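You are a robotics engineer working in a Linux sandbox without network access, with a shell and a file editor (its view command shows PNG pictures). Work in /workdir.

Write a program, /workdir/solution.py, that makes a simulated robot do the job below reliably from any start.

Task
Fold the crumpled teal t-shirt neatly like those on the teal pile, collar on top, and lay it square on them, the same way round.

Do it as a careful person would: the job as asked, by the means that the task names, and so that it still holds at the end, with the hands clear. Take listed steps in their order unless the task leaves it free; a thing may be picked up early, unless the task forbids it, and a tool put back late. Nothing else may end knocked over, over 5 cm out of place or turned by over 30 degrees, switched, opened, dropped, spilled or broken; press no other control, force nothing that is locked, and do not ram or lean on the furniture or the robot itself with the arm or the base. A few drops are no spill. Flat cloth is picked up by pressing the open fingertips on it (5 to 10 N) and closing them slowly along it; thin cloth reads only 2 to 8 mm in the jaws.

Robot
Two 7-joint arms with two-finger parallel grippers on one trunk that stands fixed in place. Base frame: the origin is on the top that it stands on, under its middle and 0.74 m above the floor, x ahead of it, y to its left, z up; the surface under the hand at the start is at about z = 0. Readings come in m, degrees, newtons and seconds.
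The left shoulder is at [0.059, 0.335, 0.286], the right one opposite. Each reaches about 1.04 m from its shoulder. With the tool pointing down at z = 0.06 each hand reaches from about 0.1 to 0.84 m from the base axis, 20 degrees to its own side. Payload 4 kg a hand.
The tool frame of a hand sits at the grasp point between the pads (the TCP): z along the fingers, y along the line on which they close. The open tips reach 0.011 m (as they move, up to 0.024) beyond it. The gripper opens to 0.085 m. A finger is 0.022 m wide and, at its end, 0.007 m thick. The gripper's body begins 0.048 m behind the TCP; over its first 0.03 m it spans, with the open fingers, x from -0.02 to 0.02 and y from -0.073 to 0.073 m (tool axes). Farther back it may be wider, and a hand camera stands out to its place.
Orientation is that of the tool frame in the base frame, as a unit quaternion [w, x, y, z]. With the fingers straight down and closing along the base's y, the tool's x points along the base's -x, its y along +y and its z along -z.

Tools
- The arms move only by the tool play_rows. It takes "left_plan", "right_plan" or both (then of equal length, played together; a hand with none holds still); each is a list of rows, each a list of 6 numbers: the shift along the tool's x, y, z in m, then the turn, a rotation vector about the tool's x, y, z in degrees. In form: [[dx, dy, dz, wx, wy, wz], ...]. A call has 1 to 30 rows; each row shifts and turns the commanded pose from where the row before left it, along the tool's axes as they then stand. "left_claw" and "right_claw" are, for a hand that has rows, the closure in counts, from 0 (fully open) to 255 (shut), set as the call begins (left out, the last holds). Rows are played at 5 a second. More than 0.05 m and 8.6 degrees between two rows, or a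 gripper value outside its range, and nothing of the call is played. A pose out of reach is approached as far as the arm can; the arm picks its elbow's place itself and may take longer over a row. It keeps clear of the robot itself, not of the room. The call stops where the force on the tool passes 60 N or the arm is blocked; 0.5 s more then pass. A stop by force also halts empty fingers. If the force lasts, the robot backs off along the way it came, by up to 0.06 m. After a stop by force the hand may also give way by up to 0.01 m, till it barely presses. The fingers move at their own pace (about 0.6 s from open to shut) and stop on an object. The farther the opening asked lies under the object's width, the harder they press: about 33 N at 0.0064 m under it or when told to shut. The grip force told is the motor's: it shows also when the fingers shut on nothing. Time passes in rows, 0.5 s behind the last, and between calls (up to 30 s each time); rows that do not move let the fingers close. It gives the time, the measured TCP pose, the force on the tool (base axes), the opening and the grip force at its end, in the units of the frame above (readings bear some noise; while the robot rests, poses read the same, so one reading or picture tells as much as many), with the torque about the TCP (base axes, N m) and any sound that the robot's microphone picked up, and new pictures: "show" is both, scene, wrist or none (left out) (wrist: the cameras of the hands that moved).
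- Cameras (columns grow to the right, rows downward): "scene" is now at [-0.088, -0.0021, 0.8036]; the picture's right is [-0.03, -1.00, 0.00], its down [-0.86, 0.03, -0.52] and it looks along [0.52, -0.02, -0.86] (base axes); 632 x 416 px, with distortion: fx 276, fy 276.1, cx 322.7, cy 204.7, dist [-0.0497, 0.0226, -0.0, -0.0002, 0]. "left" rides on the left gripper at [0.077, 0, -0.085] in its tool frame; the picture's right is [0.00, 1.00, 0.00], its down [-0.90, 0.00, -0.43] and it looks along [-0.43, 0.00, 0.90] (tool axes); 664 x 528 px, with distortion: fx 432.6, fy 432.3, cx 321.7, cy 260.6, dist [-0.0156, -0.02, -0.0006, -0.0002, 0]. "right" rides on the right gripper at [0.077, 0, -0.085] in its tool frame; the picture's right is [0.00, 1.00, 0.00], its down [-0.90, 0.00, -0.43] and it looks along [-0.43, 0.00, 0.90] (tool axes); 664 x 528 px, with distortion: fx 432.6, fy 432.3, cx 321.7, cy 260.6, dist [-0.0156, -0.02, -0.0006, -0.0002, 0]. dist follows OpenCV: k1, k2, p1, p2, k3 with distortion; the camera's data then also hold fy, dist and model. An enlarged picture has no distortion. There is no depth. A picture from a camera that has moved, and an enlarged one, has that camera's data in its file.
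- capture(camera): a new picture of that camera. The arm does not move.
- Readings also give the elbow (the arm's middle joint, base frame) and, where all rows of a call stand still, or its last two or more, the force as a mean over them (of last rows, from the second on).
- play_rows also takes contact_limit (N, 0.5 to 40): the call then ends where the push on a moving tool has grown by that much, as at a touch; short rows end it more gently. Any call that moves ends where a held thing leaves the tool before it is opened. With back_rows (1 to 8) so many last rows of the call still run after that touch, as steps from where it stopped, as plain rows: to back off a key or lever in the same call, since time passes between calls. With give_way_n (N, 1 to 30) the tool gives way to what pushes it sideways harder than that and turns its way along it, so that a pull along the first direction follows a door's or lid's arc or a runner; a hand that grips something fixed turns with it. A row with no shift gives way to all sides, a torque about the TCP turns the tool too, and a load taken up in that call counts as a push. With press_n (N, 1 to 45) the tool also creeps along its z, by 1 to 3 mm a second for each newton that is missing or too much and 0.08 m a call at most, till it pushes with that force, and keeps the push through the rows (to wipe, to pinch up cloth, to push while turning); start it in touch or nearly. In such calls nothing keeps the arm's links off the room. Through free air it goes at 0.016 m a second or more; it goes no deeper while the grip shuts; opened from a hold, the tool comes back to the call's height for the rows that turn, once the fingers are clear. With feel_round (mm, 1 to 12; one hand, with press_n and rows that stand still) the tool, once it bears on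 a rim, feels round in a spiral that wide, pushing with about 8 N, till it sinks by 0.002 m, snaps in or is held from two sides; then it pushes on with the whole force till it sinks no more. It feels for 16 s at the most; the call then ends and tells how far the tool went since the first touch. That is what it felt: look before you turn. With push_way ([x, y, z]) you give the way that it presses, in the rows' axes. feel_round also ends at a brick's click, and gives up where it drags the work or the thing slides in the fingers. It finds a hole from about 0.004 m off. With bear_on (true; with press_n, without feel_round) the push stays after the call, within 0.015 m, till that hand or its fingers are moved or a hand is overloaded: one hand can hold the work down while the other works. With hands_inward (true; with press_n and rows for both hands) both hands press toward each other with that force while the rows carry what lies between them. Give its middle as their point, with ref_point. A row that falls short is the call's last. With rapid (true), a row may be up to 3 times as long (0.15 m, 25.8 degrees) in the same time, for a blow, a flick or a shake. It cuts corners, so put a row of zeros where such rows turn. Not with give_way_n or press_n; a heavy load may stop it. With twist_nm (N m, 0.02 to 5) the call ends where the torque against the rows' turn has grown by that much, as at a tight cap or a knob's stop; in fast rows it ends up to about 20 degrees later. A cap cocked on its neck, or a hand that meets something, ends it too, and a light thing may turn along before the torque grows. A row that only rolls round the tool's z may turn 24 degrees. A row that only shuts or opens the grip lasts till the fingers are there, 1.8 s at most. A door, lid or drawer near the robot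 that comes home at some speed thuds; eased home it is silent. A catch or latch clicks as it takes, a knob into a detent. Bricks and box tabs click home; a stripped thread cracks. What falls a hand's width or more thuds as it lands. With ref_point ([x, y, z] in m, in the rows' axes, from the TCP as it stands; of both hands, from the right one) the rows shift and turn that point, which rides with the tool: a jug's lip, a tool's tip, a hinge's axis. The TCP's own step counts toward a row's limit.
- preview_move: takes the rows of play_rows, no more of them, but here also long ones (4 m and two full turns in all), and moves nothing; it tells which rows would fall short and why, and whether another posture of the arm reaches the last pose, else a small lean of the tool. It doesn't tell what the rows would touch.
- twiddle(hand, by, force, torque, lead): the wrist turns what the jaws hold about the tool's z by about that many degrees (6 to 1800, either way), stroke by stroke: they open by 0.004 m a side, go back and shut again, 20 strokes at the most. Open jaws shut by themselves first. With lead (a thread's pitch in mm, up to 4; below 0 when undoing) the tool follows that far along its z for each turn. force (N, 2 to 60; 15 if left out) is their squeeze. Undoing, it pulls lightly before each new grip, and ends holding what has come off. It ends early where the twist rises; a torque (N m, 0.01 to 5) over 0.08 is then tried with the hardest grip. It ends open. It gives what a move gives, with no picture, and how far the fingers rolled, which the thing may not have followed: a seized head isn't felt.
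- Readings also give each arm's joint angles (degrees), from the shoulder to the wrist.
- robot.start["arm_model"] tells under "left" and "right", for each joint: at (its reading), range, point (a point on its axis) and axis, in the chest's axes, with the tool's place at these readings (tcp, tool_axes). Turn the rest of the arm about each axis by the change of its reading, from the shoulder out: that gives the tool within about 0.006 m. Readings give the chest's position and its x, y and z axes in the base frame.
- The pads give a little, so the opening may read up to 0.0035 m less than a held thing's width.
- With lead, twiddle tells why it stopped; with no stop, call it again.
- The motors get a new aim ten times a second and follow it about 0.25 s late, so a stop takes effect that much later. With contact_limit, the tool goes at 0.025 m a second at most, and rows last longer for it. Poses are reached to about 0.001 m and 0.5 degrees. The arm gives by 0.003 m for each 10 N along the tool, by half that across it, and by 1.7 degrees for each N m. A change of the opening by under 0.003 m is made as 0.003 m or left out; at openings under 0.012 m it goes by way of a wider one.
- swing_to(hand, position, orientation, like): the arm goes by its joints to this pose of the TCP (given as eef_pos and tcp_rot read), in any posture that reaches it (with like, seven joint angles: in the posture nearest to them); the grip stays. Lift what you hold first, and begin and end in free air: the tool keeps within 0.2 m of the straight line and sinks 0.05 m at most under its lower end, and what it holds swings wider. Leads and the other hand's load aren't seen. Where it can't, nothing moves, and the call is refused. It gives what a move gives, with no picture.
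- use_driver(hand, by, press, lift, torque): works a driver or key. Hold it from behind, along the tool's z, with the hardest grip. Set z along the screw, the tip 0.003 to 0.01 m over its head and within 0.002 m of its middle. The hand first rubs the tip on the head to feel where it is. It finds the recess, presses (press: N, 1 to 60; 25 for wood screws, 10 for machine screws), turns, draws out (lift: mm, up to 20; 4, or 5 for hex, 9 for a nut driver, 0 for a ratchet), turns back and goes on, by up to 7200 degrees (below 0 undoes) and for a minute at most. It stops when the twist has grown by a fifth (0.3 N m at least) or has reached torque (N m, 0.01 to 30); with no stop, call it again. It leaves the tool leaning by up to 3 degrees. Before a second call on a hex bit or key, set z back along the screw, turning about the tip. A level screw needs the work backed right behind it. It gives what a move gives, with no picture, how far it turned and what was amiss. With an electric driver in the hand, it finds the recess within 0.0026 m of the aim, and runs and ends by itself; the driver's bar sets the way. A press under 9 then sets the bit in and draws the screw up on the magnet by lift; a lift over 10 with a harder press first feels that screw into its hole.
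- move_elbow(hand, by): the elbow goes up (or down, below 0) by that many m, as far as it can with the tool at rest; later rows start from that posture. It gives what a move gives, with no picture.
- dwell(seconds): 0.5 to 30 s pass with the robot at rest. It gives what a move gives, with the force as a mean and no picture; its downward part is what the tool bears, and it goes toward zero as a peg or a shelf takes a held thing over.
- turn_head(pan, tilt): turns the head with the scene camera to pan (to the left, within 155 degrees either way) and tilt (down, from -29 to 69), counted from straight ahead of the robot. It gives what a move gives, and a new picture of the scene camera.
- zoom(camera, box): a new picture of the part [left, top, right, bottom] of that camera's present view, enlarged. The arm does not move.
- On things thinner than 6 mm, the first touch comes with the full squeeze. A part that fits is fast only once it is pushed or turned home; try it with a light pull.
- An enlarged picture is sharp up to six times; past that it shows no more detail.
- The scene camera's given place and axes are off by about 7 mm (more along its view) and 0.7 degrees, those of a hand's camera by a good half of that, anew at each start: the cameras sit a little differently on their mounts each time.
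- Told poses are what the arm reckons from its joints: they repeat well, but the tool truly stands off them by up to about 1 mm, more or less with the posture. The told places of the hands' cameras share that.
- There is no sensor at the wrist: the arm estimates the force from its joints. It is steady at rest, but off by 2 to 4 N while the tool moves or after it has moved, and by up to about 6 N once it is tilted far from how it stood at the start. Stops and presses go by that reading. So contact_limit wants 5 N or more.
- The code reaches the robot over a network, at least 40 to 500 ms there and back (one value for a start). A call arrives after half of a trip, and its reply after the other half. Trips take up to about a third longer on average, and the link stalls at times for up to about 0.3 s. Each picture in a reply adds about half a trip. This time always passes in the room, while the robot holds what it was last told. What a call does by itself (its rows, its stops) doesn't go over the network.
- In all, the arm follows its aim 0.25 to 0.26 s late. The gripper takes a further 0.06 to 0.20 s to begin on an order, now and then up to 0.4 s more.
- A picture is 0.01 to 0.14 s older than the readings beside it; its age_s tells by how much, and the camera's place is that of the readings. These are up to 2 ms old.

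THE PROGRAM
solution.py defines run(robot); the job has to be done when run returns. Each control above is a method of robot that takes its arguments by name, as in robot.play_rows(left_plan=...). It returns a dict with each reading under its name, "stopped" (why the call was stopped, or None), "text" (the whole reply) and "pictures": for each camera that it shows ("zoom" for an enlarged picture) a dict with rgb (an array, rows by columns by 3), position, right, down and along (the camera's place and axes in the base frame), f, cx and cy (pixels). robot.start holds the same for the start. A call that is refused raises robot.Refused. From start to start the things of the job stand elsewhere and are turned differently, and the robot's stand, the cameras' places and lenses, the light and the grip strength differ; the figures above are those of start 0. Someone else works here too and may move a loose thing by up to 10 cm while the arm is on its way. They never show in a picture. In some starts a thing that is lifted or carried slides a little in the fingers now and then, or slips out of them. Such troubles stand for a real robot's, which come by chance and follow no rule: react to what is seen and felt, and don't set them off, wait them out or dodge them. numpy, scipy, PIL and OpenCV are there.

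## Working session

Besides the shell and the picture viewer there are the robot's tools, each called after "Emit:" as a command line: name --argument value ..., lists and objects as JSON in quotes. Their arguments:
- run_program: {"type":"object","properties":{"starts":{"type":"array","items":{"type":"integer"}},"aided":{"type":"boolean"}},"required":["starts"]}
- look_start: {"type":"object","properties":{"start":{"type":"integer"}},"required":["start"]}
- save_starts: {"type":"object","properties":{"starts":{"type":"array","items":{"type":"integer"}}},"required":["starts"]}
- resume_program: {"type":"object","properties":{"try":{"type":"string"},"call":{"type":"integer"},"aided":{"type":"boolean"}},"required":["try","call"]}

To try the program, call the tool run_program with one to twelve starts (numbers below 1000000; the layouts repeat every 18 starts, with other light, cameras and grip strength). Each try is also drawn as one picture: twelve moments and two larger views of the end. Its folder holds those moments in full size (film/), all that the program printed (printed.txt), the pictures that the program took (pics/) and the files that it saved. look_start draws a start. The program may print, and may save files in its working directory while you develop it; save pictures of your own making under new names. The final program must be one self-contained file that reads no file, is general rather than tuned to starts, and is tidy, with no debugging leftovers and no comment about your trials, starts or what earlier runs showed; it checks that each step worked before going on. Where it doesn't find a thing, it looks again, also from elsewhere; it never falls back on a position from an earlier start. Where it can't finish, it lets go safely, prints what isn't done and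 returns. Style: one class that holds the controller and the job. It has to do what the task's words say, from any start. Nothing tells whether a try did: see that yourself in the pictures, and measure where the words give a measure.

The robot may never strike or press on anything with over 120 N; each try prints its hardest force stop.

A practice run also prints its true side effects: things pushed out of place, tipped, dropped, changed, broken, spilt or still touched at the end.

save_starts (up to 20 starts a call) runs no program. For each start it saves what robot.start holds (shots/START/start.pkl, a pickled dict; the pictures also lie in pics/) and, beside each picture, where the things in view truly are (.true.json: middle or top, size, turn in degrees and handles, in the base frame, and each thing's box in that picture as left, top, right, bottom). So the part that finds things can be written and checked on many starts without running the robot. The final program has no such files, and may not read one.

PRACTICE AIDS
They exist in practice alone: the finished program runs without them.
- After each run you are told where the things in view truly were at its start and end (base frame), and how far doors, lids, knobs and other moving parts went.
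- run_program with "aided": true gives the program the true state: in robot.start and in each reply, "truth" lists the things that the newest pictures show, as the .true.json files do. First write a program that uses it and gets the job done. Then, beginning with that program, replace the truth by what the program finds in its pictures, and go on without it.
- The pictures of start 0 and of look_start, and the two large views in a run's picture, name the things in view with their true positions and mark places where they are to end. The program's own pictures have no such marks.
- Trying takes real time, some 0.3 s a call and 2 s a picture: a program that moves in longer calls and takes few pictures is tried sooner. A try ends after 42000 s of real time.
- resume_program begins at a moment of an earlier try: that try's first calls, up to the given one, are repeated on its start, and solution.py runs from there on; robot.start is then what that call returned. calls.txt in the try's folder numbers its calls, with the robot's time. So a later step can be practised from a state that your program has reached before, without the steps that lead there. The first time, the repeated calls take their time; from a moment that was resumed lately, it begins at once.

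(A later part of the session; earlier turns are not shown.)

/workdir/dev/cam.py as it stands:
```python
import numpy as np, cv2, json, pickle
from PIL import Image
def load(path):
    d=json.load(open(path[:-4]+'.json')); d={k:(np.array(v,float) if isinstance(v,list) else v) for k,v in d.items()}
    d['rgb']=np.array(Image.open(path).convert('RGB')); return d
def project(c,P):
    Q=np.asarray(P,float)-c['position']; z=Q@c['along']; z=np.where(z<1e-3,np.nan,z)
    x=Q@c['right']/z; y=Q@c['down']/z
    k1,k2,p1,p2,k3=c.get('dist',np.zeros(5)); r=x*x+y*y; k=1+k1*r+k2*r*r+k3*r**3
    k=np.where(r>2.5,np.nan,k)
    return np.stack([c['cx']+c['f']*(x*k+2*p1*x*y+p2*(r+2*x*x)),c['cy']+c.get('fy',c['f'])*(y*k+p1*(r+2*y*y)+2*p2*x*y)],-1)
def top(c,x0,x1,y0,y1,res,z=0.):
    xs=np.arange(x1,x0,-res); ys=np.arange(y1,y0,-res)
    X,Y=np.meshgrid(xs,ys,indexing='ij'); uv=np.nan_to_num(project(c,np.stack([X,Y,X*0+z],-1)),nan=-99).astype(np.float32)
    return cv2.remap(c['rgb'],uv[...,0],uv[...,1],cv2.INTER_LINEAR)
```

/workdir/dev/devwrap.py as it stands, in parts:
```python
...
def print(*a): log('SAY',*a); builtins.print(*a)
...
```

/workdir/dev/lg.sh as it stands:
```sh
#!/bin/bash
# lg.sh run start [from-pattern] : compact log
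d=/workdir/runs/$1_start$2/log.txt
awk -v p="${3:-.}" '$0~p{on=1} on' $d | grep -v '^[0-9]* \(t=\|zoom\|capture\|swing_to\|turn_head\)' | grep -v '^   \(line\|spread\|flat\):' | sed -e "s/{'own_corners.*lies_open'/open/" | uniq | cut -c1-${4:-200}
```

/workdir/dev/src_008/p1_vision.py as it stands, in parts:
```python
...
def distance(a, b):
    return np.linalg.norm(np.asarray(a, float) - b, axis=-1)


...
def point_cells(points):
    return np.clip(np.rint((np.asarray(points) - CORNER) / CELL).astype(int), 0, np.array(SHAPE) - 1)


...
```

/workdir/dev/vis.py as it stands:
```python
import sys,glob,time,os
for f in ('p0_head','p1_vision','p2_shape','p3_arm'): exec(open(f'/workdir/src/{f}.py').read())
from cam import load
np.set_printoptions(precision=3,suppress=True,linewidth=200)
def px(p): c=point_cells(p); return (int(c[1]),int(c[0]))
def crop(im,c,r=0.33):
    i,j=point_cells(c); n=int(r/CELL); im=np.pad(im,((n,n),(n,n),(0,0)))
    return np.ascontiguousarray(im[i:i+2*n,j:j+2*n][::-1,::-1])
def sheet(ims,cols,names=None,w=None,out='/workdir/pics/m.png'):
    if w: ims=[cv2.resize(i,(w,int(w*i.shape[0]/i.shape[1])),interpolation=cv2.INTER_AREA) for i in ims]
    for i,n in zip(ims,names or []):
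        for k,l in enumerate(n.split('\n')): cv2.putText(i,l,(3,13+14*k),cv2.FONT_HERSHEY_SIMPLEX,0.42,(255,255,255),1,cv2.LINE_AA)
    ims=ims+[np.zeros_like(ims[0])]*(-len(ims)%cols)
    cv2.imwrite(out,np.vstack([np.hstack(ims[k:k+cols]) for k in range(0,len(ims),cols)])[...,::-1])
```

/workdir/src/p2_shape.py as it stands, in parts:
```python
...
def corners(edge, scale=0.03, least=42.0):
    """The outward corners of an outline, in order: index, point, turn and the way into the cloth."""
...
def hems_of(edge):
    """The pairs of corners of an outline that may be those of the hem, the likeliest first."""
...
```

```bash
cd /workdir/dev; python3 looks.py 009 382,385,391,393,397,413 150 - 0.33; for s in 382 385 391 413; do echo "#### $s"; ./lg.sh 009 $s . 170 | grep -v 'folding cost\|   pile' | head -70; done
```

```text
#### 382
{'hem': (0.032, 0.014, 25), 'side': (0.036, 0.013, 30, 0.7), 'up': (0.04, 0.014, 20), 'carry': (0.045, 0.008, 20), 'uncurl': True}
== survey
   hub [0.325 0.002] 
   LOOK 23 at=[0.222, -0.237] area=0.034 print=0.0000 open: 0.24, 'top_z': 0.073}
== draw_out
== take_far_tip
   LOOK 30 at=[0.366, -0.051] area=0.057 print=0.0000 open: 0.39, 'top_z': 0.058}
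   LOOK 39 at=[0.366, -0.051] area=0.058 print=0.0000 open: 0.39, 'top_z': 0.058}
   LOOK 48 at=[0.367, -0.052] area=0.058 print=0.0000 open: 0.39, 'top_z': 0.058}
   front_faces_robot False
   LOOK 62 at=[0.37, 0.019] area=0.094 print=0.0000 open: 0.63, 'top_z': 0.036}
== spread_by_hem
   not clear 0.0 r.joint=-0.006@60/87[  0.24  -0.27   0.45   7.   -12.95  31.66]
   not clear 0.0 r.joint=-0.006@61/90[  0.24  -0.27   0.45   7.   -12.95  31.66]
   not clear 0.0 r.joint=-0.046@49/50[  0.29  -0.14   0.07 251.41   4.75   1.57]
   not clear 0.0 r.joint=-0.046@63/64[  0.29  -0.14   0.07 251.41   4.75   1.57]
   not clear 0.0 r.joint=-0.046@49/64[  0.29  -0.14   0.07 251.41   4.75   1.57]
   not clear 0.0 r.joint=-0.046@49/50[  0.29  -0.14   0.07 251.41   4.75   1.57]
   not clear 0.0 r.joint=-0.046@70/71[  0.29  -0.14   0.07 251.41   4.75   1.57]
   not clear 0.0 r.joint=-0.046@49/71[  0.29  -0.14   0.07 251.41   4.75   1.57]
   front_faces_robot True
   not clear 0.0 r.joint=-0.009@14/41[  0.24  -0.27   0.45   6.   -15.07  28.58]
   LOOK 74 at=[0.363, -0.048] area=0.131 print=0.0013 open: 0.87, 'top_z': 0.029}
   FRAME o=[0.41  0.145] a=-104.7 L=0.411 W=0.316 neck=0.000 res=2.5 left=[158. 158. 151. 216. 120.] right=[158. 158. 155. 207. 128.] out=[70, 49] drop=[21. 17.]
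   fold_on False
== spread_by_hem
   front_faces_robot False
   LOOK 87 at=[0.392, -0.037] area=0.119 print=0.0000 open: 0.79, 'top_z': 0.038}
   FRAME o=[0.429 0.142] a=-105.3 L=0.390 W=0.312 neck=0.038 res=12.8 left=[156. 156. 157. 180.  93.] right=[153. 157. 150. 185.  21.] out=[72, 31] drop=[36. 33.]
   fold_on False
== spread_by_hem
   not clear 0.0 gap=-0.009@55/73[  0.2   -0.12   0.34 -15.     0.     0.  ][  0.47  -0.19   0.34 165.     0.     0.  ]
   not clear 0.0 r.joint=-0.168@76/79[  0.55   0.11   0.05 -20.     8.91 -16.98]
   front_faces_robot False
   LOOK 99 at=[0.386, -0.036] area=0.125 print=0.0000 open: 0.83, 'top_z': 0.035}
   FRAME o=[0.418 0.152] a=-99.6 L=0.397 W=0.314 neck=0.006 res=6.7 left=[161. 156. 159. 196. 109.] right=[156. 158. 159. 189.  84.] out=[37, 34] drop=[19. 23.]
   fold_on False
== spread_by_hem
   not clear 0.0 gap=-0.022@59/77[  0.21  -0.12   0.34 -15.     0.     0.  ][  0.46  -0.19   0.34 -15.     0.     0.  ]
   front_faces_robot False
   LOOK 112 at=[0.385, -0.042] area=0.129 print=0.0000 open: 0.86, 'top_z': 0.031}
   FRAME o=[0.414 0.157] a=-97.2 L=0.407 W=0.316 neck=0.000 res=3.6 left=[150. 159. 161. 186. 136.] right=[155. 157. 161. 204. 116.] out=[29, 44] drop=[14. 22.]
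== shrug
   LOOK 123 at=[0.388, -0.031] area=0.112 print=0.0000 open: 0.75, 'top_z': 0.034}
   FRAME o=[0.415 0.156] a=-97.5 L=0.408 W=0.311 neck=0.014 res=13.5 left=[140. 155. 146. 154. 111.] right=[154. 154. 138. 172.  42.] out=[9, 22] drop=[43. 59.]
== pull_sleeves
   LOOK 135 at=[0.387, -0.039] area=0.127 print=0.0000 open: 0.85, 'top_z': 0.032}
   FRAME o=[0.415 0.156] a=-97.0 L=0.401 W=0.314 neck=0.016 res=2.6 left=[141. 156. 157. 205. 108.] right=[155. 157. 157. 221.  99.] out=[53, 64] drop=[24. 17.]
== fold_side 1.0 0.106
   LOOK 146 at=[0.376, -0.033] area=0.115 print=0.0000 open: 0.77, 'top_z': 0.046}
   FRAME o=[0.408 0.171] a=-94.2 L=0.418 W=0.282 neck=0.010 res=3.3 left=[118. 141. 153. 112. 111.] right=[134. 141. 148. 223. 133.] out=[17, 77] drop=[23. 17.]
   fold_on False
== spread_by_hem
   not clear 0.0 gap=-0.036@56/74[  0.24  -0.13   0.34 -15.     2.9   -0.78][  0.43  -0.18   0.34 -15.     0.     0.  ]
   not clear 0.0 gap=-0.022@57/75[   0.24   -0.13    0.34 -195.     -0.78   -2.9 ][  0.43  -0.18   0.34 -15.     0.     0.  ]
GUARD
#### 385
{'hem': (0.032, 0.014, 25), 'side': (0.036, 0.013, 30, 0.7), 'up': (0.04, 0.014, 20), 'carry': (0.045, 0.008, 20), 'uncurl': True}
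== survey
   hub [0.325 0.002] 
   LOOK 23 at=[0.251, 0.0] area=0.034 print=0.0000 open: 0.24, 'top_z': 0.073}
== draw_out
== take_far_tip
   LOOK 30 at=[0.382, -0.085] area=0.063 print=0.0000 open: 0.43, 'top_z': 0.053}
   front_faces_robot False
   LOOK 45 at=[0.342, -0.066] area=0.097 print=0.0009 open: 0.66, 'top_z': 0.035}
== spread_by_cuff
   front_faces_robot False
   LOOK 60 at=[0.344, -0.021] area=0.093 print=0.0000 open: 0.63, 'top_z': 0.036}
== spread_by_hem
   not clear 0.0 r.trunk=-0.022@73/82[  0.13   0.1    0.08  15.     5.18 -19.32]
   not clear 0.0 r.trunk=-0.006@63/68[ 0.11  0.16  0.01 24.   11.33 -5.56] r.joint=-0.021@67/68[ 0.11  0.17  0.12 15.    2.59 -9.66]
   not clear 0.0 r.space=-0.050@59/65[  0.31  -0.27   0.01 141.    -2.05  17.99]
   not clear 0.0 r.trunk=-0.054@61/71[  0.14   0.03   0.13  30.     7.5  -12.99] r.space=-0.056@63/71[  0.12   0.07   0.08  30.    10.   -17.32]
   not clear 0.0 r.trunk=-0.054@55/66[  0.15   0.01   0.16  30.     6.25 -10.83] r.space=-0.068@60/66[  0.1    0.11   0.03  30.     7.67 -13.28]
   not clear 0.0 r.joint=-0.004@14/15[  0.19  -0.12   0.07 -88.32   0.     0.  ]
   not clear 0.0 r.joint=-0.004@28/29[  0.19  -0.12   0.07 -88.32   0.     0.  ]
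   not clear 0.0 r.joint=-0.004@14/29[  0.19  -0.12   0.07 -88.32   0.     0.  ]
   not clear 0.0 r.trunk=-0.079@86/87[  0.08   0.14   0.12 210.     5.    -8.66]
   not clear -0.008 r.trunk=-0.022@73/82[  0.13   0.1    0.08  15.     5.18 -19.32]
   not clear -0.008 r.trunk=-0.006@63/68[ 0.11  0.16  0.01 24.   11.33 -5.56] r.joint=-0.021@67/68[ 0.11  0.17  0.12 15.    2.59 -9.66]
   not clear -0.008 r.space=-0.050@59/65[  0.31  -0.27   0.01 141.    -2.05  17.99]
   not clear -0.008 r.trunk=-0.054@61/71[  0.14   0.03   0.13  30.     7.5  -12.99] r.space=-0.056@63/71[  0.12   0.07   0.08  30.    10.   -17.32]
   not clear -0.008 r.trunk=-0.054@55/66[  0.15   0.01   0.16  30.     6.25 -10.83] r.space=-0.068@60/66[  0.1    0.11   0.03  30.     7.67 -13.28]
   not clear -0.008 r.joint=-0.022@17/67[  0.19  -0.12   0.02 -78.32  -0.19  -6.32]
   not clear -0.008 r.trunk=-0.079@86/87[  0.08   0.14   0.12 210.     5.    -8.66]
   front_faces_robot True
   not clear 0.0 r.trunk=-0.071@35/48[  0.14   0.03   0.16  15.     3.24 -12.07] r.space=-0.038@41/48[ 0.11  0.16  0.01 21.    9.5  -6.92] r.joint=-0.027@17/48[  0.22  -0
   not clear 0.0 r.trunk=-0.071@36/37[ 0.08  0.14  0.12 30.    5.   -8.66] r.space=-0.012@33/37[  0.08   0.14   0.05  27.     8.41 -13.63]
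   LOOK 73 at=[0.308, 0.019] area=0.123 print=0.0012 open: 0.82, 'top_z': 0.033}
   FRAME o=[ 0.303 -0.175] a=87.9 L=0.406 W=0.307 neck=-0.006 res=2.3 left=[154. 154. 154. 197. 105.] right=[156. 153. 153. 167. 117.] out=[54, 55] drop=[18. 18.]
   fold_on False
== spread_by_hem
   front_faces_robot False
   LOOK 86 at=[0.319, -0.059] area=0.121 print=0.0000 open: 0.81, 'top_z': 0.032}
   FRAME o=[0.366 0.119] a=-105.8 L=0.389 W=0.317 neck=0.014 res=3.2 left=[156. 158. 159. 206.  84.] right=[155. 159. 152. 175.  74.] out=[48, 49] drop=[25. 16.]
   fold_on False
== spread_by_hem
   front_faces_robot False
   LOOK 100 at=[0.312, -0.05] area=0.124 print=0.0000 open: 0.83, 'top_z': 0.033}
   FRAME o=[0.364 0.133] a=-107.0 L=0.397 W=0.323 neck=0.006 res=3.1 left=[162. 161. 162. 199. 106.] right=[155. 162. 157. 168.  95.] out=[42, 20] drop=[18. 19.]
== shrug
   LOOK 112 at=[0.31, -0.036] area=0.103 print=0.0000 open: 0.7, 'top_z': 0.036}
   FRAME o=[0.36  0.131] a=-105.1 L=0.398 W=0.307 neck=0.006 res=18.2 left=[158. 152. 129. 120.  63.] right=[158. 153. 143. 151.  40.] out=[28, 9] drop=[48. 57.]
== pull_sleeves
   LOOK 123 at=[0.29, -0.047] area=0.122 print=0.0000 open: 0.81, 'top_z': 0.037}
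   FRAME o=[0.35  0.129] a=-108.9 L=0.390 W=0.322 neck=0.034 res=5.9 left=[161. 161. 162. 176.  93.] right=[157. 161. 159. 184.  76.] out=[52, 34] drop=[41. 11.]
   fold_on False
== spread_by_hem
   not clear 0.0 r.joint=-0.171@74/78[  0.5    0.08   0.05 -15.    -2.02 -19.13] r.miss=-0.004@58/78[  0.41  -0.25   0.36 -15.     1.5    2.7 ]
   front_faces_robot False
   LOOK 137 at=[0.327, -0.071] area=0.133 print=0.0000 open: 0.89, 'top_z': 0.026}
   FRAME o=[0.371 0.125] a=-102.6 L=0.414 W=0.321 neck=0.010 res=2.2 left=[156. 161. 163. 200. 134.] right=[158. 161. 161. 196. 140.] out=[43, 47] drop=[22. 16.]
   not clear 0.0 gap=-0.019@28/29[   0.16   -0.2     0.08 -192.64    0.      0.  ][  0.42  -0.26   0.08 -12.64   0.     0.  ]
   not clear 0.0 gap=-0.019@49/50[   0.16   -0.2     0.08 -192.64    0.      0.  ][  0.42  -0.26   0.08 -12.64   0.     0.  ]
   not clear 0.0 gap=-0.019@21/22[  0.16  -0.2    0.08 -12.64   0.     0.  ][  0.42  -0.26   0.08 -12.64   0.     0.  ]
   not clear 0.0 gap=-0.019@42/43[  0.16  -0.2    0.08 -12.64   0.     0.  ][  0.42  -0.26   0.08 -12.64   0.     0.  ]
   not clear 0.0 r.joint=-0.042@39/45[  0.35  -0.24   0.01 179.36 -11.97   3.13] gap=-0.006@44/45[   0.23   -0.21    0.12 -192.64   15.61   -3.5 ][  0.35  -0.24   0.12 15
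   not clear 0.0 r.joint=-0.031@25/42[  0.16  -0.2    0.01 170.36 -23.66   4.02]
== shrug
   not clear 0.0 gap=-0.017@28/29[   0.17   -0.2     0.08 -189.64   -4.93    0.84][  0.44  -0.25   0.08 -12.64   0.     0.  ]
   not clear 0.0 gap=-0.017@49/50[   0.17   -0.2     0.08 -189.64   -4.93    0.84][  0.44  -0.25   0.08 -12.64   0.     0.  ]
   not clear 0.0 gap=-0.024@21/22[  0.17  -0.2    0.08 -12.64   4.88  -1.09][  0.44  -0.25   0.08 -12.64   0.     0.  ]
   not clear 0.0 gap=-0.024@42/43[  0.17  -0.2    0.08 -12.64   4.88  -1.09][  0.44  -0.25   0.08 -12.64   0.     0.  ]
   not clear 0.0 gap=-0.001@28/29[   0.17   -0.2     0.08 -192.64    0.      0.  ][  0.44  -0.25   0.08 167.36   0.     0.  ]
   not clear 0.0 gap=-0.001@42/43[   0.17   -0.2     0.08 -192.64    0.      0.  ][  0.44  -0.25   0.08 167.36   0.     0.  ]
   not clear 0.0 r.joint=-0.031@25/40[  0.17  -0.2    0.01 167.36 -23.42   5.25]
#### 391
{'hem': (0.032, 0.014, 25), 'side': (0.036, 0.013, 30, 0.7), 'up': (0.04, 0.014, 20), 'carry': (0.045, 0.008, 20), 'uncurl': True}
== survey
   hub [0.288 0.027] 
   LOOK 23 at=[0.185, 0.07] area=0.034 print=0.0000 open: 0.24, 'top_z': 0.073}
== draw_out
== take_far_tip
   LOOK 30 at=[0.445, 0.01] area=0.052 print=0.0000 open: 0.34, 'top_z': 0.052}
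   front_faces_robot False
   LOOK 43 at=[0.408, 0.13] area=0.096 print=0.0000 open: 0.66, 'top_z': 0.036}
== spread_by_hem
   front_faces_robot False
   LOOK 57 at=[0.322, 0.078] area=0.131 print=0.0012 open: 0.87, 'top_z': 0.031}
   FRAME o=[0.219 0.255] a=-59.5 L=0.420 W=0.313 neck=-0.012 res=2.6 left=[156. 157. 158. 181. 152.] right=[156. 157. 158. 181. 149.] out=[29, 35] drop=[15. 19.]
   fold_on False
== spread_by_hem
   not clear 0.0 l.joint=-0.103@67/97[   0.36    0.38    0.45 -154.      0.      0.  ]
   not clear 0.0 l.joint=-0.103@68/98[   0.36    0.38    0.45 -154.      0.      0.  ]
   not clear 0.0 r.trunk=-0.075@74/78[ 0.09  0.19  0.05 27.    2.97 -2.94]
   not clear 0.0 r.trunk=-0.078@71/84[  0.16   0.06   0.16  30.     6.25 -10.83] r.space=-0.030@77/84[ 0.1   0.17  0.01 30.    6.1  -4.56]
   not clear 0.0 r.joint=-0.001@57/83[  0.31  -0.2    0.45 192.     0.     0.  ]
   not clear 0.0 r.joint=-0.001@57/84[  0.31  -0.2    0.45 192.     0.     0.  ]
   front_faces_robot True
   LOOK 71 at=[0.302, 0.081] area=0.133 print=0.0011 open: 0.88, 'top_z': 0.029}
   FRAME o=[0.203 0.259] a=-60.6 L=0.419 W=0.316 neck=-0.012 res=3.0 left=[163. 158. 158. 191. 159.] right=[158. 158. 159. 185. 154.] out=[41, 38] drop=[18. 17.]
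   fold_on False
== spread_by_hem
   not clear 0.0 l.joint=-0.122@66/99[   0.36    0.39    0.45 -154.      0.      0.  ]
   not clear 0.0 l.space=-0.011@74/78[  0.33   0.32   0.05  30.     7.3  -24.65]
   front_faces_robot True
   not clear 0.0 l.space=-0.016@36/37[   0.33    0.33    0.12 -151.      5.     -8.66]
   not clear 0.0 l.space=-0.046@33/34[   0.29    0.35    0.12 -138.      4.17   -8.34]
   not clear 0.0 l.trunk=-0.083@32/38[  0.15   0.03   0.03 -33.     6.63  23.48]
   LOOK 84 at=[0.326, 0.12] area=0.131 print=0.0011 open: 0.87, 'top_z': 0.038}
   FRAME o=[0.151 0.026] a=27.6 L=0.408 W=0.323 neck=-0.006 res=1.8 left=[160. 162. 161. 196. 142.] right=[160. 161. 160. 189. 129.] out=[37, 33] drop=[16. 19.]
   fold_on False
== spread_by_hem
   not clear 0.0 r.miss=-0.040@22/37[  0.28   0.05   0.14 -13.47   7.95  39.78] gap=-0.051@26/37[   0.32   -0.      0.13 -198.11   -2.68  -10.03][  0.23   0.09   0.13 -19
   not clear 0.0 gap=-0.063@49/61[   0.25   -0.09    0.07 -247.85    3.39   -8.34][  0.24   0.08   0.13 -12.82  -2.67  -1.17]
   front_faces_robot True
   not clear 0.0 r.trunk=-0.040@32/38[ 0.09  0.17  0.01 33.    5.21 -4.92]
   not clear 0.0 r.trunk=-0.087@33/35[ 0.09  0.15  0.08 43.5   8.12 -5.26]
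   not clear 0.0 r.joint=-0.315@33/39[  0.39  -0.13   0.01 156.    12.5   21.65]
   LOOK 100 at=[0.302, 0.13] area=0.124 print=0.0000 open: 0.83, 'top_z': 0.034}
   FRAME o=[0.145 0.026] a=32.8 L=0.388 W=0.315 neck=0.012 res=4.3 left=[156. 158. 159. 214.  89.] right=[162. 157. 159. 206.  75.] out=[70, 48] drop=[20. 18.]
== shrug
   LOOK 112 at=[0.299, 0.123] area=0.097 print=0.0000 open: 0.65, 'top_z': 0.037}
   FRAME o=[0.16  0.026] a=34.3 L=0.376 W=0.295 neck=0.010 res=16.7 left=[158. 146. 112. 167.  73.] right=[161. 146. 126. 150.  23.] out=[19, 21] drop=[64. 55.]
== pull_sleeves
   LOOK 122 at=[0.312, 0.132] area=0.122 print=0.0000 open: 0.81, 'top_z': 0.03}
   FRAME o=[0.16  0.024] a=36.7 L=0.383 W=0.311 neck=0.000 res=3.9 left=[160. 155. 153. 174.  71.] right=[158. 155. 200. 184.  59.] out=[61, 75] drop=[18. 25.]
   fold_on False
== spread_by_hem
   front_faces_robot True
   not clear 0.0 l.joint=-0.026@34/38[   0.33    0.33    0.05 -137.      4.32  -12.87]
   not clear 0.0 l.joint=-0.012@30/35[   0.3     0.34    0.01 -138.     -1.05  -10.32]
   LOOK 135 at=[0.343, 0.075] area=0.125 print=0.0000 open: 0.83, 'top_z': 0.028}
   FRAME o=[ 0.24  -0.083] a=57.4 L=0.387 W=0.321 neck=0.006 res=3.2 left=[156. 161. 161. 197.  87.] right=[166. 161. 165. 193.  74.] out=[36, 39] drop=[18. 18.]
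== shrug
GUARD
#### 413
{'hem': (0.032, 0.014, 25), 'side': (0.036, 0.013, 30, 0.7), 'up': (0.04, 0.014, 20), 'carry': (0.045, 0.008, 20), 'uncurl': True}
== survey
   hub [0.325 0.002] 
   LOOK 23 at=[0.15, -0.152] area=0.034 print=0.0000 open: 0.24, 'top_z': 0.073}
== draw_out
== take_far_tip
   LOOK 29 at=[0.344, 0.116] area=0.042 print=0.0000 open: 0.3, 'top_z': 0.058}
   front_faces_robot False
   LOOK 43 at=[0.406, 0.031] area=0.092 print=0.0000 open: 0.62, 'top_z': 0.047}
== spread_by_cuff
   front_faces_robot False
   LOOK 56 at=[0.413, -0.009] area=0.095 print=0.0000 open: 0.63, 'top_z': 0.029}
== spread_by_hem
   not clear 0.0 r.joint=-0.003@46/70[  0.25  -0.26   0.45   7.   -14.84  22.36]
   not clear 0.0 r.joint=-0.003@47/73[  0.25  -0.26   0.45   7.   -14.84  22.36]
   not clear 0.0 r.joint=-0.077@29/30[  0.28  -0.16   0.07 236.46   4.42   6.67]
   not clear 0.0 r.joint=-0.077@43/44[  0.28  -0.16   0.07 236.46   4.42   6.67]
   not clear 0.0 r.joint=-0.077@29/44[  0.28  -0.16   0.07 236.46   4.42   6.67]
   not clear 0.0 r.joint=-0.077@29/30[  0.28  -0.16   0.07 236.46   4.42   6.67]
   not clear 0.0 r.joint=-0.077@43/44[  0.28  -0.16   0.07 236.46   4.42   6.67]
   not clear 0.0 r.joint=-0.077@29/44[  0.28  -0.16   0.07 236.46   4.42   6.67]
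   not clear 0.0 l.joint=-0.001@55/83[  0.25   0.27   0.45  -4.   -13.44 -20.11]
   not clear 0.0 l.joint=-0.002@45/75[  0.25   0.27   0.45   0.   -12.   -29.  ]
   not clear 0.0 l.joint=-0.053@35/36[   0.28    0.1     0.07 -246.54    4.78  -11.01]
   not clear 0.0 l.joint=-0.053@35/57[   0.28    0.1     0.07 -246.54    4.78  -11.01]
   not clear 0.0 l.joint=-0.053@56/57[   0.28    0.1     0.07 -246.54    4.78  -11.01]
   not clear 0.0 l.joint=-0.053@35/36[   0.28    0.1     0.07 -246.54    4.78  -11.01]
   not clear 0.0 l.joint=-0.053@35/50[   0.28    0.1     0.07 -246.54    4.78  -11.01]
   not clear 0.0 l.joint=-0.053@49/50[   0.28    0.1     0.07 -246.54    4.78  -11.01]
   front_faces_robot False
   not clear 0.0 l.joint=-0.006@8/33[  0.1    0.13   0.45  81.   -23.7    3.75] r.joint=-0.004@8/33[  0.1   -0.13   0.45  87.   -26.96   1.41]
   not clear 0.0 r.joint=-0.006@10/35[  0.14  -0.15   0.45 105.   -24.55   2.74]
   not clear 0.0 r.joint=-0.001@18/43[  0.25  -0.26   0.45   6.   -14.34  21.62]
   LOOK 69 at=[0.369, 0.057] area=0.125 print=0.0000 open: 0.83, 'top_z': 0.036}
   FRAME o=[ 0.42  -0.134] a=104.8 L=0.411 W=0.304 neck=-0.002 res=6.9 left=[153. 152. 153. 204. 111.] right=[147. 152. 152. 202. 109.] out=[57, 53] drop=[21. 24.]
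   fold_on False
== spread_by_hem
   front_faces_robot False
   LOOK 81 at=[0.37, -0.049] area=0.130 print=0.0000 open: 0.86, 'top_z': 0.033}
   FRAME o=[0.421 0.148] a=-104.4 L=0.413 W=0.309 neck=-0.002 res=3.0 left=[158. 155. 159. 190. 144.] right=[152. 154. 158. 183. 143.] out=[34, 33] drop=[17. 17.]
== shrug_back
   LOOK 92 at=[0.359, -0.058] area=0.124 print=0.0000 open: 0.83, 'top_z': 0.031}
   FRAME o=[0.423 0.134] a=-111.0 L=0.411 W=0.297 neck=0.036 res=5.0 left=[154. 147. 174. 211. 134.] right=[153. 147. 136. 185. 135.] out=[59, 35] drop=[31. 15.]
   fold_on False
== spread_by_hem
   front_faces_robot False
   LOOK 107 at=[0.383, -0.042] area=0.131 print=0.0000 open: 0.87, 'top_z': 0.026}
   FRAME o=[0.423 0.162] a=-101.1 L=0.423 W=0.297 neck=-0.002 res=2.3 left=[147. 149. 157. 186. 162.] right=[165. 145. 153. 186. 157.] out=[38, 37] drop=[17. 18.]
   not clear 0.0 l.miss=-0.042@32/35[   0.15   -0.09    0.07 -101.06   12.35  -14.48]
   not clear 0.0 l.miss=-0.043@33/36[   0.15   -0.09    0.07 -101.06   12.35  -14.48]
== shrug_back
   LOOK 119 at=[0.377, -0.049] area=0.131 print=0.0000 open: 0.88, 'top_z': 0.03}
   FRAME o=[0.416 0.158] a=-102.0 L=0.430 W=0.305 neck=0.010 res=3.0 left=[156. 153. 145. 212. 171.] right=[157. 151. 141. 186. 163.] out=[59, 35] drop=[21. 18.]
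== fold_side 1.0 0.1
   LOOK 131 at=[0.356, -0.041] area=0.113 print=0.0000 open: 0.75, 'top_z': 0.034}
   FRAME o=[0.406 0.162] a=-102.5 L=0.432 W=0.263 neck=0.024 res=2.9 left=[129. 132. 134. 128. 125.] right=[133. 131. 130. 175. 153.] out=[5, 44] drop=[21. 18.]
== fold_side -1.0 0.05
   LOOK 142 at=[0.396, -0.049] area=0.079 print=0.0000 open: 0.53, 'top_z': 0.038}
   FRAME o=[0.433 0.157] a=-100.3 L=0.431 W=0.188 neck=-0.014 res=2.8 left=[91. 95. 97. 93. 90.] right=[87. 95. 95. 92. 94.] out=[5, 2] drop=[18. 41.]
== fold_hem
   LOOK 153 at=[0.38, -0.146] area=0.040 print=0.0000 open: 0.27, 'top_z': 0.044}
   FRAME o=[ 0.401 -0.045] a=-100.7 L=0.220 W=0.195 neck=-0.014 res=3.4 left=[99. 98. 97. 93. 97.] right=[102.  99.  97.  97.  96.] out=[2, 4] drop=[24. 22.]
== put_on_pile
GUARD
```

View /workdir/pics/m.png

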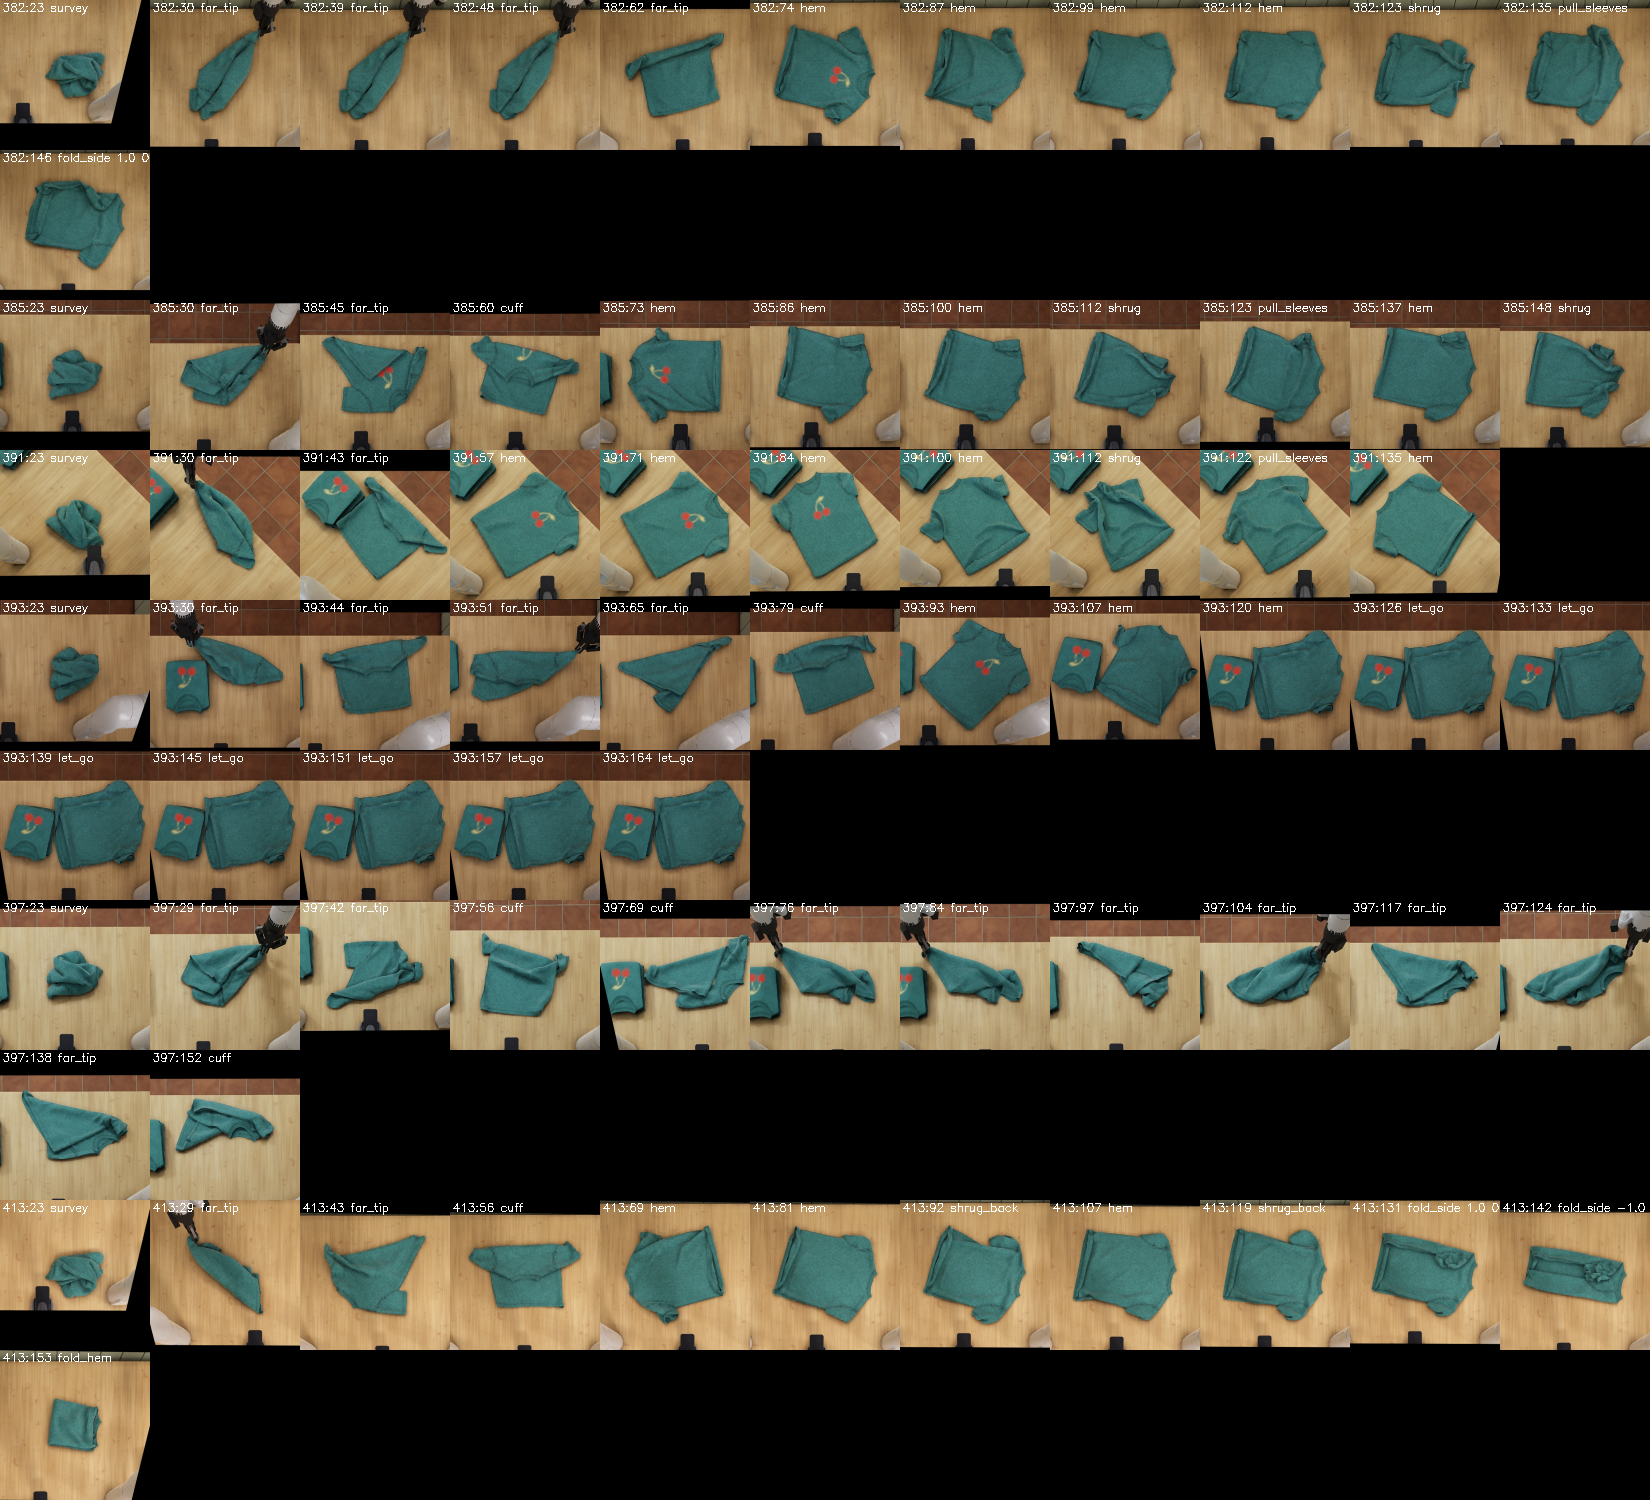

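```bash
cd /workdir/dev; wc -l e[1-8].py; grep -n "hem" e[1-8].py | cut -c1-220 | head -60; python3 hl.py 006 008 009 2>/dev/null | cut -c1-170
```

```text
    8 e1.py
   20 e2.py
   41 e3.py
   28 e4.py
  206 e5.py
   30 e6.py
   32 e7.py
    6 e8.py
  371 total
e5.py:117:    """origin at hem middle, v toward the collar"""
e5.py:131:    V=dict(hem=[('across',0.032,0.014,0),('inward',0.035,0.018,35),('along',0.035,0.018,35),('across',0.032,0.014,35)][k%4],
e5.py:154:    e=H[0]; close,w,inset,lean=V['hem']
e5.py:190:    s.move(Wy,step=0.035,tag='hemup',show='scene'); s.release(HANDS,0.03); s.park()
e6.py:3:    s.V=dict(hem=[(0,0.032,0.014,0),(45,0.035,0.014,35),(90,0.035,0.016,35),(0,0.032,0.014,35)][k%4],
e6.py:7:    log(s.V); s.survey(); hems=0; story=[]
e6.py:12:            log('   hems',[(round(e.width,3),round(e.flaw,2)) for e in H],'cuffs',[(round(e.width,3),round(e.flaw,2)) for e in C])
e6.py:16:            if H and sh.area>0.08: story.append('hem'); s.spread_by_hem(sh,H[0])
e6.py:26:        f=squared_up(s.find_shirt(0.008),f.angle); log('   strip',f.length,f.width); s.fold_hem(f)
e8.py:3:    s.V=dict(hem=[(0.032,0.014,25),(0.028,0.009,25)][k%2],side=[(0.036,0.013,30,0.7),(0.030,0.008,30,0.7),(0.032,0.010,45,0.6)][k%3],up=[(0.04,0.014,20),(0.036,0.012,35)][k//2%2],carry=(0.045,0.008,20))
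008:125 106 same span 0.271->0.279 o [0.0027, 0.0036] lean [19, 24] a=61.1 L=0.428 W=0.317 neck=0.002 res=3.0 
008:127  60 same span 0.271->0.278 o [0.0032, 0.0032] lean [16, 14] a=60.6 L=0.425 W=0.312 neck=0.012 res=2.7 
008:147  60 FLIP span 0.264->0.264 o [0.0051, 0.0037] lean [26, 21] a=-104.5 L=0.410 W=0.309 neck=-0.002 res=7.5 
008:147  89 FLIP span 0.264->0.272 o [0.0037, 0.0041] lean [26, 26] a=-121.9 L=0.439 W=0.312 neck=0.014 res=6.8 
008:147 118 same span 0.281->0.289 o [0.0027, 0.0041] lean [15, 21] a=-103.5 L=0.433 W=0.327 neck=0.006 res=3.0 
008:167  70 same span 0.273->0.279 o [0.0031, 0.0031] lean [10, 9] a=-31.7 L=0.429 W=0.311 neck=0.006 res=3.7 
008:187  72 same span 0.263->0.268 o [0.0032, 0.0023] lean [14, 17] a=59.4 L=0.419 W=0.310 neck=0.006 res=2.2 
/008:20  70 same span 0.274->0.280 o [0.0033, 0.0037] lean [16, -1] a=57.8 L=0.422 W=0.313 neck=-0.008 res=3.7 
008:208  72 same span 0.257->0.263 o [0.0028, 0.0028] lean [1, 21] a=-32.7 L=0.431 W=0.310 neck=0.010 res=3.1 
008:208 138 FLIP span 0.282->0.287 o [0.0036, 0.0032] lean [-11, 24] a=97.3 L=0.428 W=0.294 neck=0.008 res=11.2 
008:228  56 same span 0.269->0.275 o [0.004, 0.0036] lean [12, 21] a=-29.9 L=0.413 W=0.319 neck=0.016 res=2.2 
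/008:60  72 same span 0.266->0.273 o [0.0032, 0.0032] lean [22, 13] a=29.5 L=0.430 W=0.310 neck=0.004 res=2.9 
/008:60  86 same span 0.277->0.283 o [0.0024, 0.0032] lean [22, 13] a=32.0 L=0.412 W=0.318 neck=0.002 res=2.7 
/008:60  99 same span 0.267->0.275 o [0.0036, 0.0032] lean [13, 4] a=61.6 L=0.425 W=0.320 neck=0.004 res=2.9 
009:378  70 same span 0.258->0.268 o [0.0023, 0.0035] lean [13, 13] a=-62.9 L=0.416 W=0.314 neck=0.014 res=2.3 
009:380  73 same span 0.268->0.274 o [0.003, 0.003] lean [13, 1] a=56.3 L=0.420 W=0.312 neck=-0.002 res=5.5 
009:382  74 FLIP span 0.273->0.277 o [0.0028, 0.0032] lean [16, 14] a=-104.7 L=0.411 W=0.316 neck=0.000 res=2.5 front up
009:382  87 FLIP span 0.289->0.295 o [0.0032, 0.0052] lean [20, 14] a=-105.3 L=0.390 W=0.312 neck=0.038 res=12.8 
009:382  99 same span 0.282->0.284 o [0.0032, 0.0044] lean [16, 14] a=-99.6 L=0.397 W=0.314 neck=0.006 res=6.7 
009:382 112 same span 0.256->0.262 o [0.0032, 0.0048] lean [21, 14] a=-97.2 L=0.407 W=0.316 neck=0.000 res=3.6 
009:385  73 FLIP span 0.256->0.265 o [0.0032, 0.0035] lean [13, 13] a=87.9 L=0.406 W=0.307 neck=-0.006 res=2.3 front up
009:385  86 FLIP span 0.281->0.286 o [0.0035, 0.0035] lean [26, 22] a=-105.8 L=0.389 W=0.317 neck=0.014 res=3.2 
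009:385 100 same span 0.277->0.284 o [0.0043, 0.0043] lean [26, 22] a=-107.0 L=0.397 W=0.323 neck=0.006 res=3.1 
009:385 137 same span 0.272->0.277 o [0.0032, 0.0035] lean [29, 21] a=-102.6 L=0.414 W=0.321 neck=0.010 res=2.2 
009:391  57 same span 0.237->0.243 o [0.0037, 0.0031] lean [25, 7] a=-59.5 L=0.420 W=0.313 neck=-0.012 res=2.6 front up
009:391  71 same span 0.269->0.274 o [0.0043, 0.0043] lean [25, 7] a=-60.6 L=0.419 W=0.316 neck=-0.012 res=3.0 front up
009:391  84 same span 0.280->0.290 o [0.004, 0.004] lean [25, 15] a=27.6 L=0.408 W=0.323 neck=-0.006 res=1.8 front up
009:391 100 FLIP span 0.293->0.292 o [0.0037, 0.0056] lean [26, 14] a=32.8 L=0.388 W=0.315 neck=0.012 res=4.3 
009:391 135 same span 0.292->0.296 o [0.0043, 0.0047] lean [23, 25] a=57.4 L=0.387 W=0.321 neck=0.006 res=3.2 
009:393  93 same span 0.288->0.298 o [0.0023, 0.0032] lean [14, 25] a=-44.8 L=0.419 W=0.315 neck=-0.014 res=4.0 front up
009:393 107 FLIP span 0.289->0.291 o [0.0052, 0.0035] lean [13, 18] a=-30.2 L=0.392 W=0.305 neck=0.010 res=6.4 
009:393 120 same span 0.245->0.251 o [0.0041, 0.0064] lean [26, 25] a=-79.0 L=0.385 W=0.308 neck=0.018 res=8.0 
009:404  70 same span 0.260->0.268 o [0.0028, 0.004] lean [4, 26] a=-33.5 L=0.430 W=0.312 neck=0.008 res=4.5 
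009:404  86 same span 0.284->0.285 o [0.004, 0.0032] lean [24, 21] a=-106.7 L=0.402 W=0.320 neck=-0.002 res=2.9 
009:413  69 FLIP span 0.258->0.267 o [0.0037, 0.0032] lean [14, 25] a=104.8 L=0.411 W=0.304 neck=-0.002 res=6.9 
009:413  81 same span 0.280->0.280 o [0.0028, 0.0037] lean [13, 14] a=-104.4 L=0.413 W=0.309 neck=-0.002 res=3.0 
009:413 107 same span 0.280->0.284 o [0.0032, 0.0037] lean [13, 18] a=-101.1 L=0.423 W=0.297 neck=-0.002 res=2.3 
009:417  56 FLIP span 0.270->0.278 o [0.0032, 0.004] lean [26, 21] a=-104.5 L=0.414 W=0.316 neck=0.012 res=7.1 
009:417  70 same span 0.289->0.294 o [0.004, 0.0044] lean [25, 22] a=-107.0 L=0.416 W=0.319 neck=0.008 res=5.4 
009:419  71 same span 0.272->0.279 o [0.0032, 0.0032] lean [7, 24] a=60.0 L=0.419 W=0.313 neck=-0.004 res=3.3 
009:420  72 same span 0.256->0.266 o [0.002, 0.0032] lean [14, 0] a=57.7 L=0.424 W=0.312 neck=0.006 res=3.1 
```

```bash
cd /workdir/dev; cat dset.py t_view.py vis.py face.py; cp -r ../src src_009
```

```text
"""collects LOOK states (mask, truth) of runs into /tmp/dset.pkl"""
import sys,re,glob,pickle,os
from vis import *
D=pickle.load(open('/workdir/dev/dset.pkl','rb')) if os.path.exists('/workdir/dev/dset.pkl') else {}
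for run in sys.argv[1:]:
  for d in sorted(glob.glob(f'/workdir/runs/{run}_start*')):
    st=d.split('start')[-1]
    if not os.path.exists(d+'/mounts.pkl'): continue
    M=pickle.load(open(d+'/mounts.pkl','rb')); Z=sorted(glob.glob(d+'/pics/*_zoom.png'),key=lambda f:int(f.split('/')[-1].split('_')[0])); nz=0; step='heap'; held=False; last=None; pile=None
    for ln in open(d+'/log.txt').read().split('\n')[:420]:
        nz+=bool(re.match(r'\d+ zoom',ln))
        if ln.startswith('== '): step=ln.split()[1]; held=step=='take_far_tip'
        if ln.startswith('   pile {'): pile=eval(ln[8:ln.index('}')+1])
        if re.search(r' l: .* r: ',ln): held=False
        m=re.match(r'\s+LOOK (\d+).*?area=([\d.]+).*?(\{.*\})?$',ln)
        if m and m[3] and 'own_corners' in m[3]:
            T=eval(m[3]); c=np.array(T['own_corners'])[:,:2]
            if last is not None and abs(c-last).max()<0.003: continue
            last=c; im=top_view(remounted(load(Z[nz-1]),M['scene']),np.clip(0.0005/float(m[2]),0.004,0.012))
            if pile: im[morph(filled(spot(np.array([[1,1],[1,-1],[-1,-1],[-1,1]])*[.12,.1],np.array(pile['centre'])*1.02,pile['angle'])),cv2.MORPH_DILATE,.012)]=0
            P=cloth_patches(im)
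            if not P: continue
            S=shape_of(min(P,key=lambda q:distance(cell_points(np.argwhere(q).mean(0)),c.mean(0))),im)
            i,j=point_cells((S.edge.min(0)+S.edge.max(0))/2); n=220
            D[f'{run}:{st}:{m[1]}']=dict(step='line' if held else step,edge=S.edge,area=S.area,centre=S.centre,printed=S.printed,truth=c,neck=T['neck'][:2],ij=(i,j),im=np.pad(im,((n,n),(n,n),(0,0)))[i:i+2*n,j:j+2*n].copy())
pickle.dump(D,open('/workdir/dev/dset.pkl','wb'))
import collections; print(collections.Counter(v['step'] for v in D.values()))
import pickle,sys
from vis import *
D=pickle.load(open('dset.pkl','rb'))
ims=[];names=[]
keys=[k for k in D if any(k.startswith(a+':') or k==a for a in sys.argv[2:])]
for k in keys:
    v=D[k]
    if v['step'] in('survey','heap') and len(sys.argv[1])>3: continue
    im=v['im'].copy(); i,j=v['ij']; n=220; T=v['truth']
    px=lambda p:tuple(int(x) for x in (point_cells(p)-[i-n,j-n])[::-1])
    for q,t in enumerate(T): cv2.circle(im,px(t),4,[(255,0,0),(255,0,0),(255,255,0),(255,255,0)][q],1)
    cv2.circle(im,px(v['neck']),4,(255,0,255),1)
    for c in corners(v['edge']): cv2.circle(im,px(c.point),2,(255,255,255),-1)
    s=int(sys.argv[1]); ims.append(cv2.resize(im[20:420,20:420],(s,s),interpolation=cv2.INTER_AREA)); names.append(f"{k} {v['step'][-7:]} A={v['area']:.3f}")
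sheet(ims,1900//s,names)
import sys,glob,time,os
for f in ('p0_head','p1_vision','p2_shape','p3_arm'): exec(open(f'/workdir/src/{f}.py').read())
from cam import load
np.set_printoptions(precision=3,suppress=True,linewidth=200)
def px(p): c=point_cells(p); return (int(c[1]),int(c[0]))
def crop(im,c,r=0.33):
    i,j=point_cells(c); n=int(r/CELL); im=np.pad(im,((n,n),(n,n),(0,0)))
    return np.ascontiguousarray(im[i:i+2*n,j:j+2*n][::-1,::-1])
def sheet(ims,cols,names=None,w=None,out='/workdir/pics/m.png'):
    if w: ims=[cv2.resize(i,(w,int(w*i.shape[0]/i.shape[1])),interpolation=cv2.INTER_AREA) for i in ims]
    for i,n in zip(ims,names or []):
        for k,l in enumerate(n.split('\n')): cv2.putText(i,l,(3,13+14*k),cv2.FONT_HERSHEY_SIMPLEX,0.42,(255,255,255),1,cv2.LINE_AA)
    ims=ims+[np.zeros_like(ims[0])]*(-len(ims)%cols)
    cv2.imwrite(out,np.vstack([np.hstack(ims[k:k+cols]) for k in range(0,len(ims),cols)])[...,::-1])
"""face.py run [starts]: the facing pictures"""
import sys,re,glob
from vis import *
ims=[];names=[]
for d in ([f'/workdir/runs/{sys.argv[1]}_start{s}' for s in sys.argv[2:]] or sorted(glob.glob(f'/workdir/runs/{sys.argv[1]}_*'))):
    Z=sorted(glob.glob(d+'/pics/*_zoom.png'),key=lambda f:int(f.split('/')[-1].split('_')[0])); nz=0
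    for ln in open(d+'/log.txt'):
        nz+=bool(re.match(r'\d+ zoom',ln))
        if ln.startswith('== '): step=ln[3:].strip().split('_')[-1]
        if 'front_faces' in ln:
            ims.append(cv2.resize(load(Z[nz-1])['rgb'],(210,140),interpolation=cv2.INTER_AREA)); names.append(f'{d.split("start")[1]} {step} {ln.split()[-1]}')
sheet(ims,8,names)
```

```bash
cd /workdir/dev; python3 dset.py 009; cat > t_hem.py <<'E'
import pickle,sys
from vis import *
D=pickle.load(open('dset.pkl','rb')); ims=[];names=[]; tally=[0,0,0]
for k,v in D.items():
    if v['step'] in('line','survey','heap') or v['area']<0.065 or v['area']>0.112 or v['step'].startswith(('fold','shrug','pull','tuck')): continue
    T=v['truth']; Hs=hems_of(v['edge']); err=lambda h:min(distance(h,T[:2]).max(),distance(h[::-1],T[:2]).max())
    vis=max(distance(v['edge'],t).min() for t in T[:2]); w=distance(T[0],T[1])
    ok=bool(Hs) and err(Hs[0])<0.04
    if Hs: tally[0 if ok else 1]+=1
    if ok or (not Hs and (w<0.2 or vis>0.03)): continue
    tally[2]+=not Hs
    im=v['im'].copy(); i,j=v['ij']; n=220; px=lambda p:tuple(int(x) for x in (point_cells(p)-[i-n,j-n])[::-1])
    for q,t in enumerate(T): cv2.circle(im,px(t),5,[(255,0,0),(255,0,0),(255,255,0),(255,255,0)][q],2)
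    for c in corners(v['edge']): cv2.circle(im,px(c.point),3,(255,255,255),-1)
    if Hs: cv2.line(im,px(Hs[0][0]),px(Hs[0][1]),(0,0,255),2)
    ims.append(cv2.resize(im[20:420,20:420],(300,300),interpolation=cv2.INTER_AREA)); names.append(f"{k} {v['step'][-7:]} A={v['area']:.3f} w={w:.3f}")
print(tally); sheet(ims,6,names)
E
python3 t_hem.py
```

```text
Counter({'line': 81, 'take_far_tip': 55, 'spread_by_hem': 49, 'fold_side': 43, 'survey': 36, 'let_go': 16, 'fold_hem': 16, 'spread_by_cuff': 16, 'spread_by_sleeves': 6, 'shrug': 6, 'pull_sleeves': 5, 'spread_by_shoulders': 3, 'shrug_back': 3})
[36, 0, 10]
```

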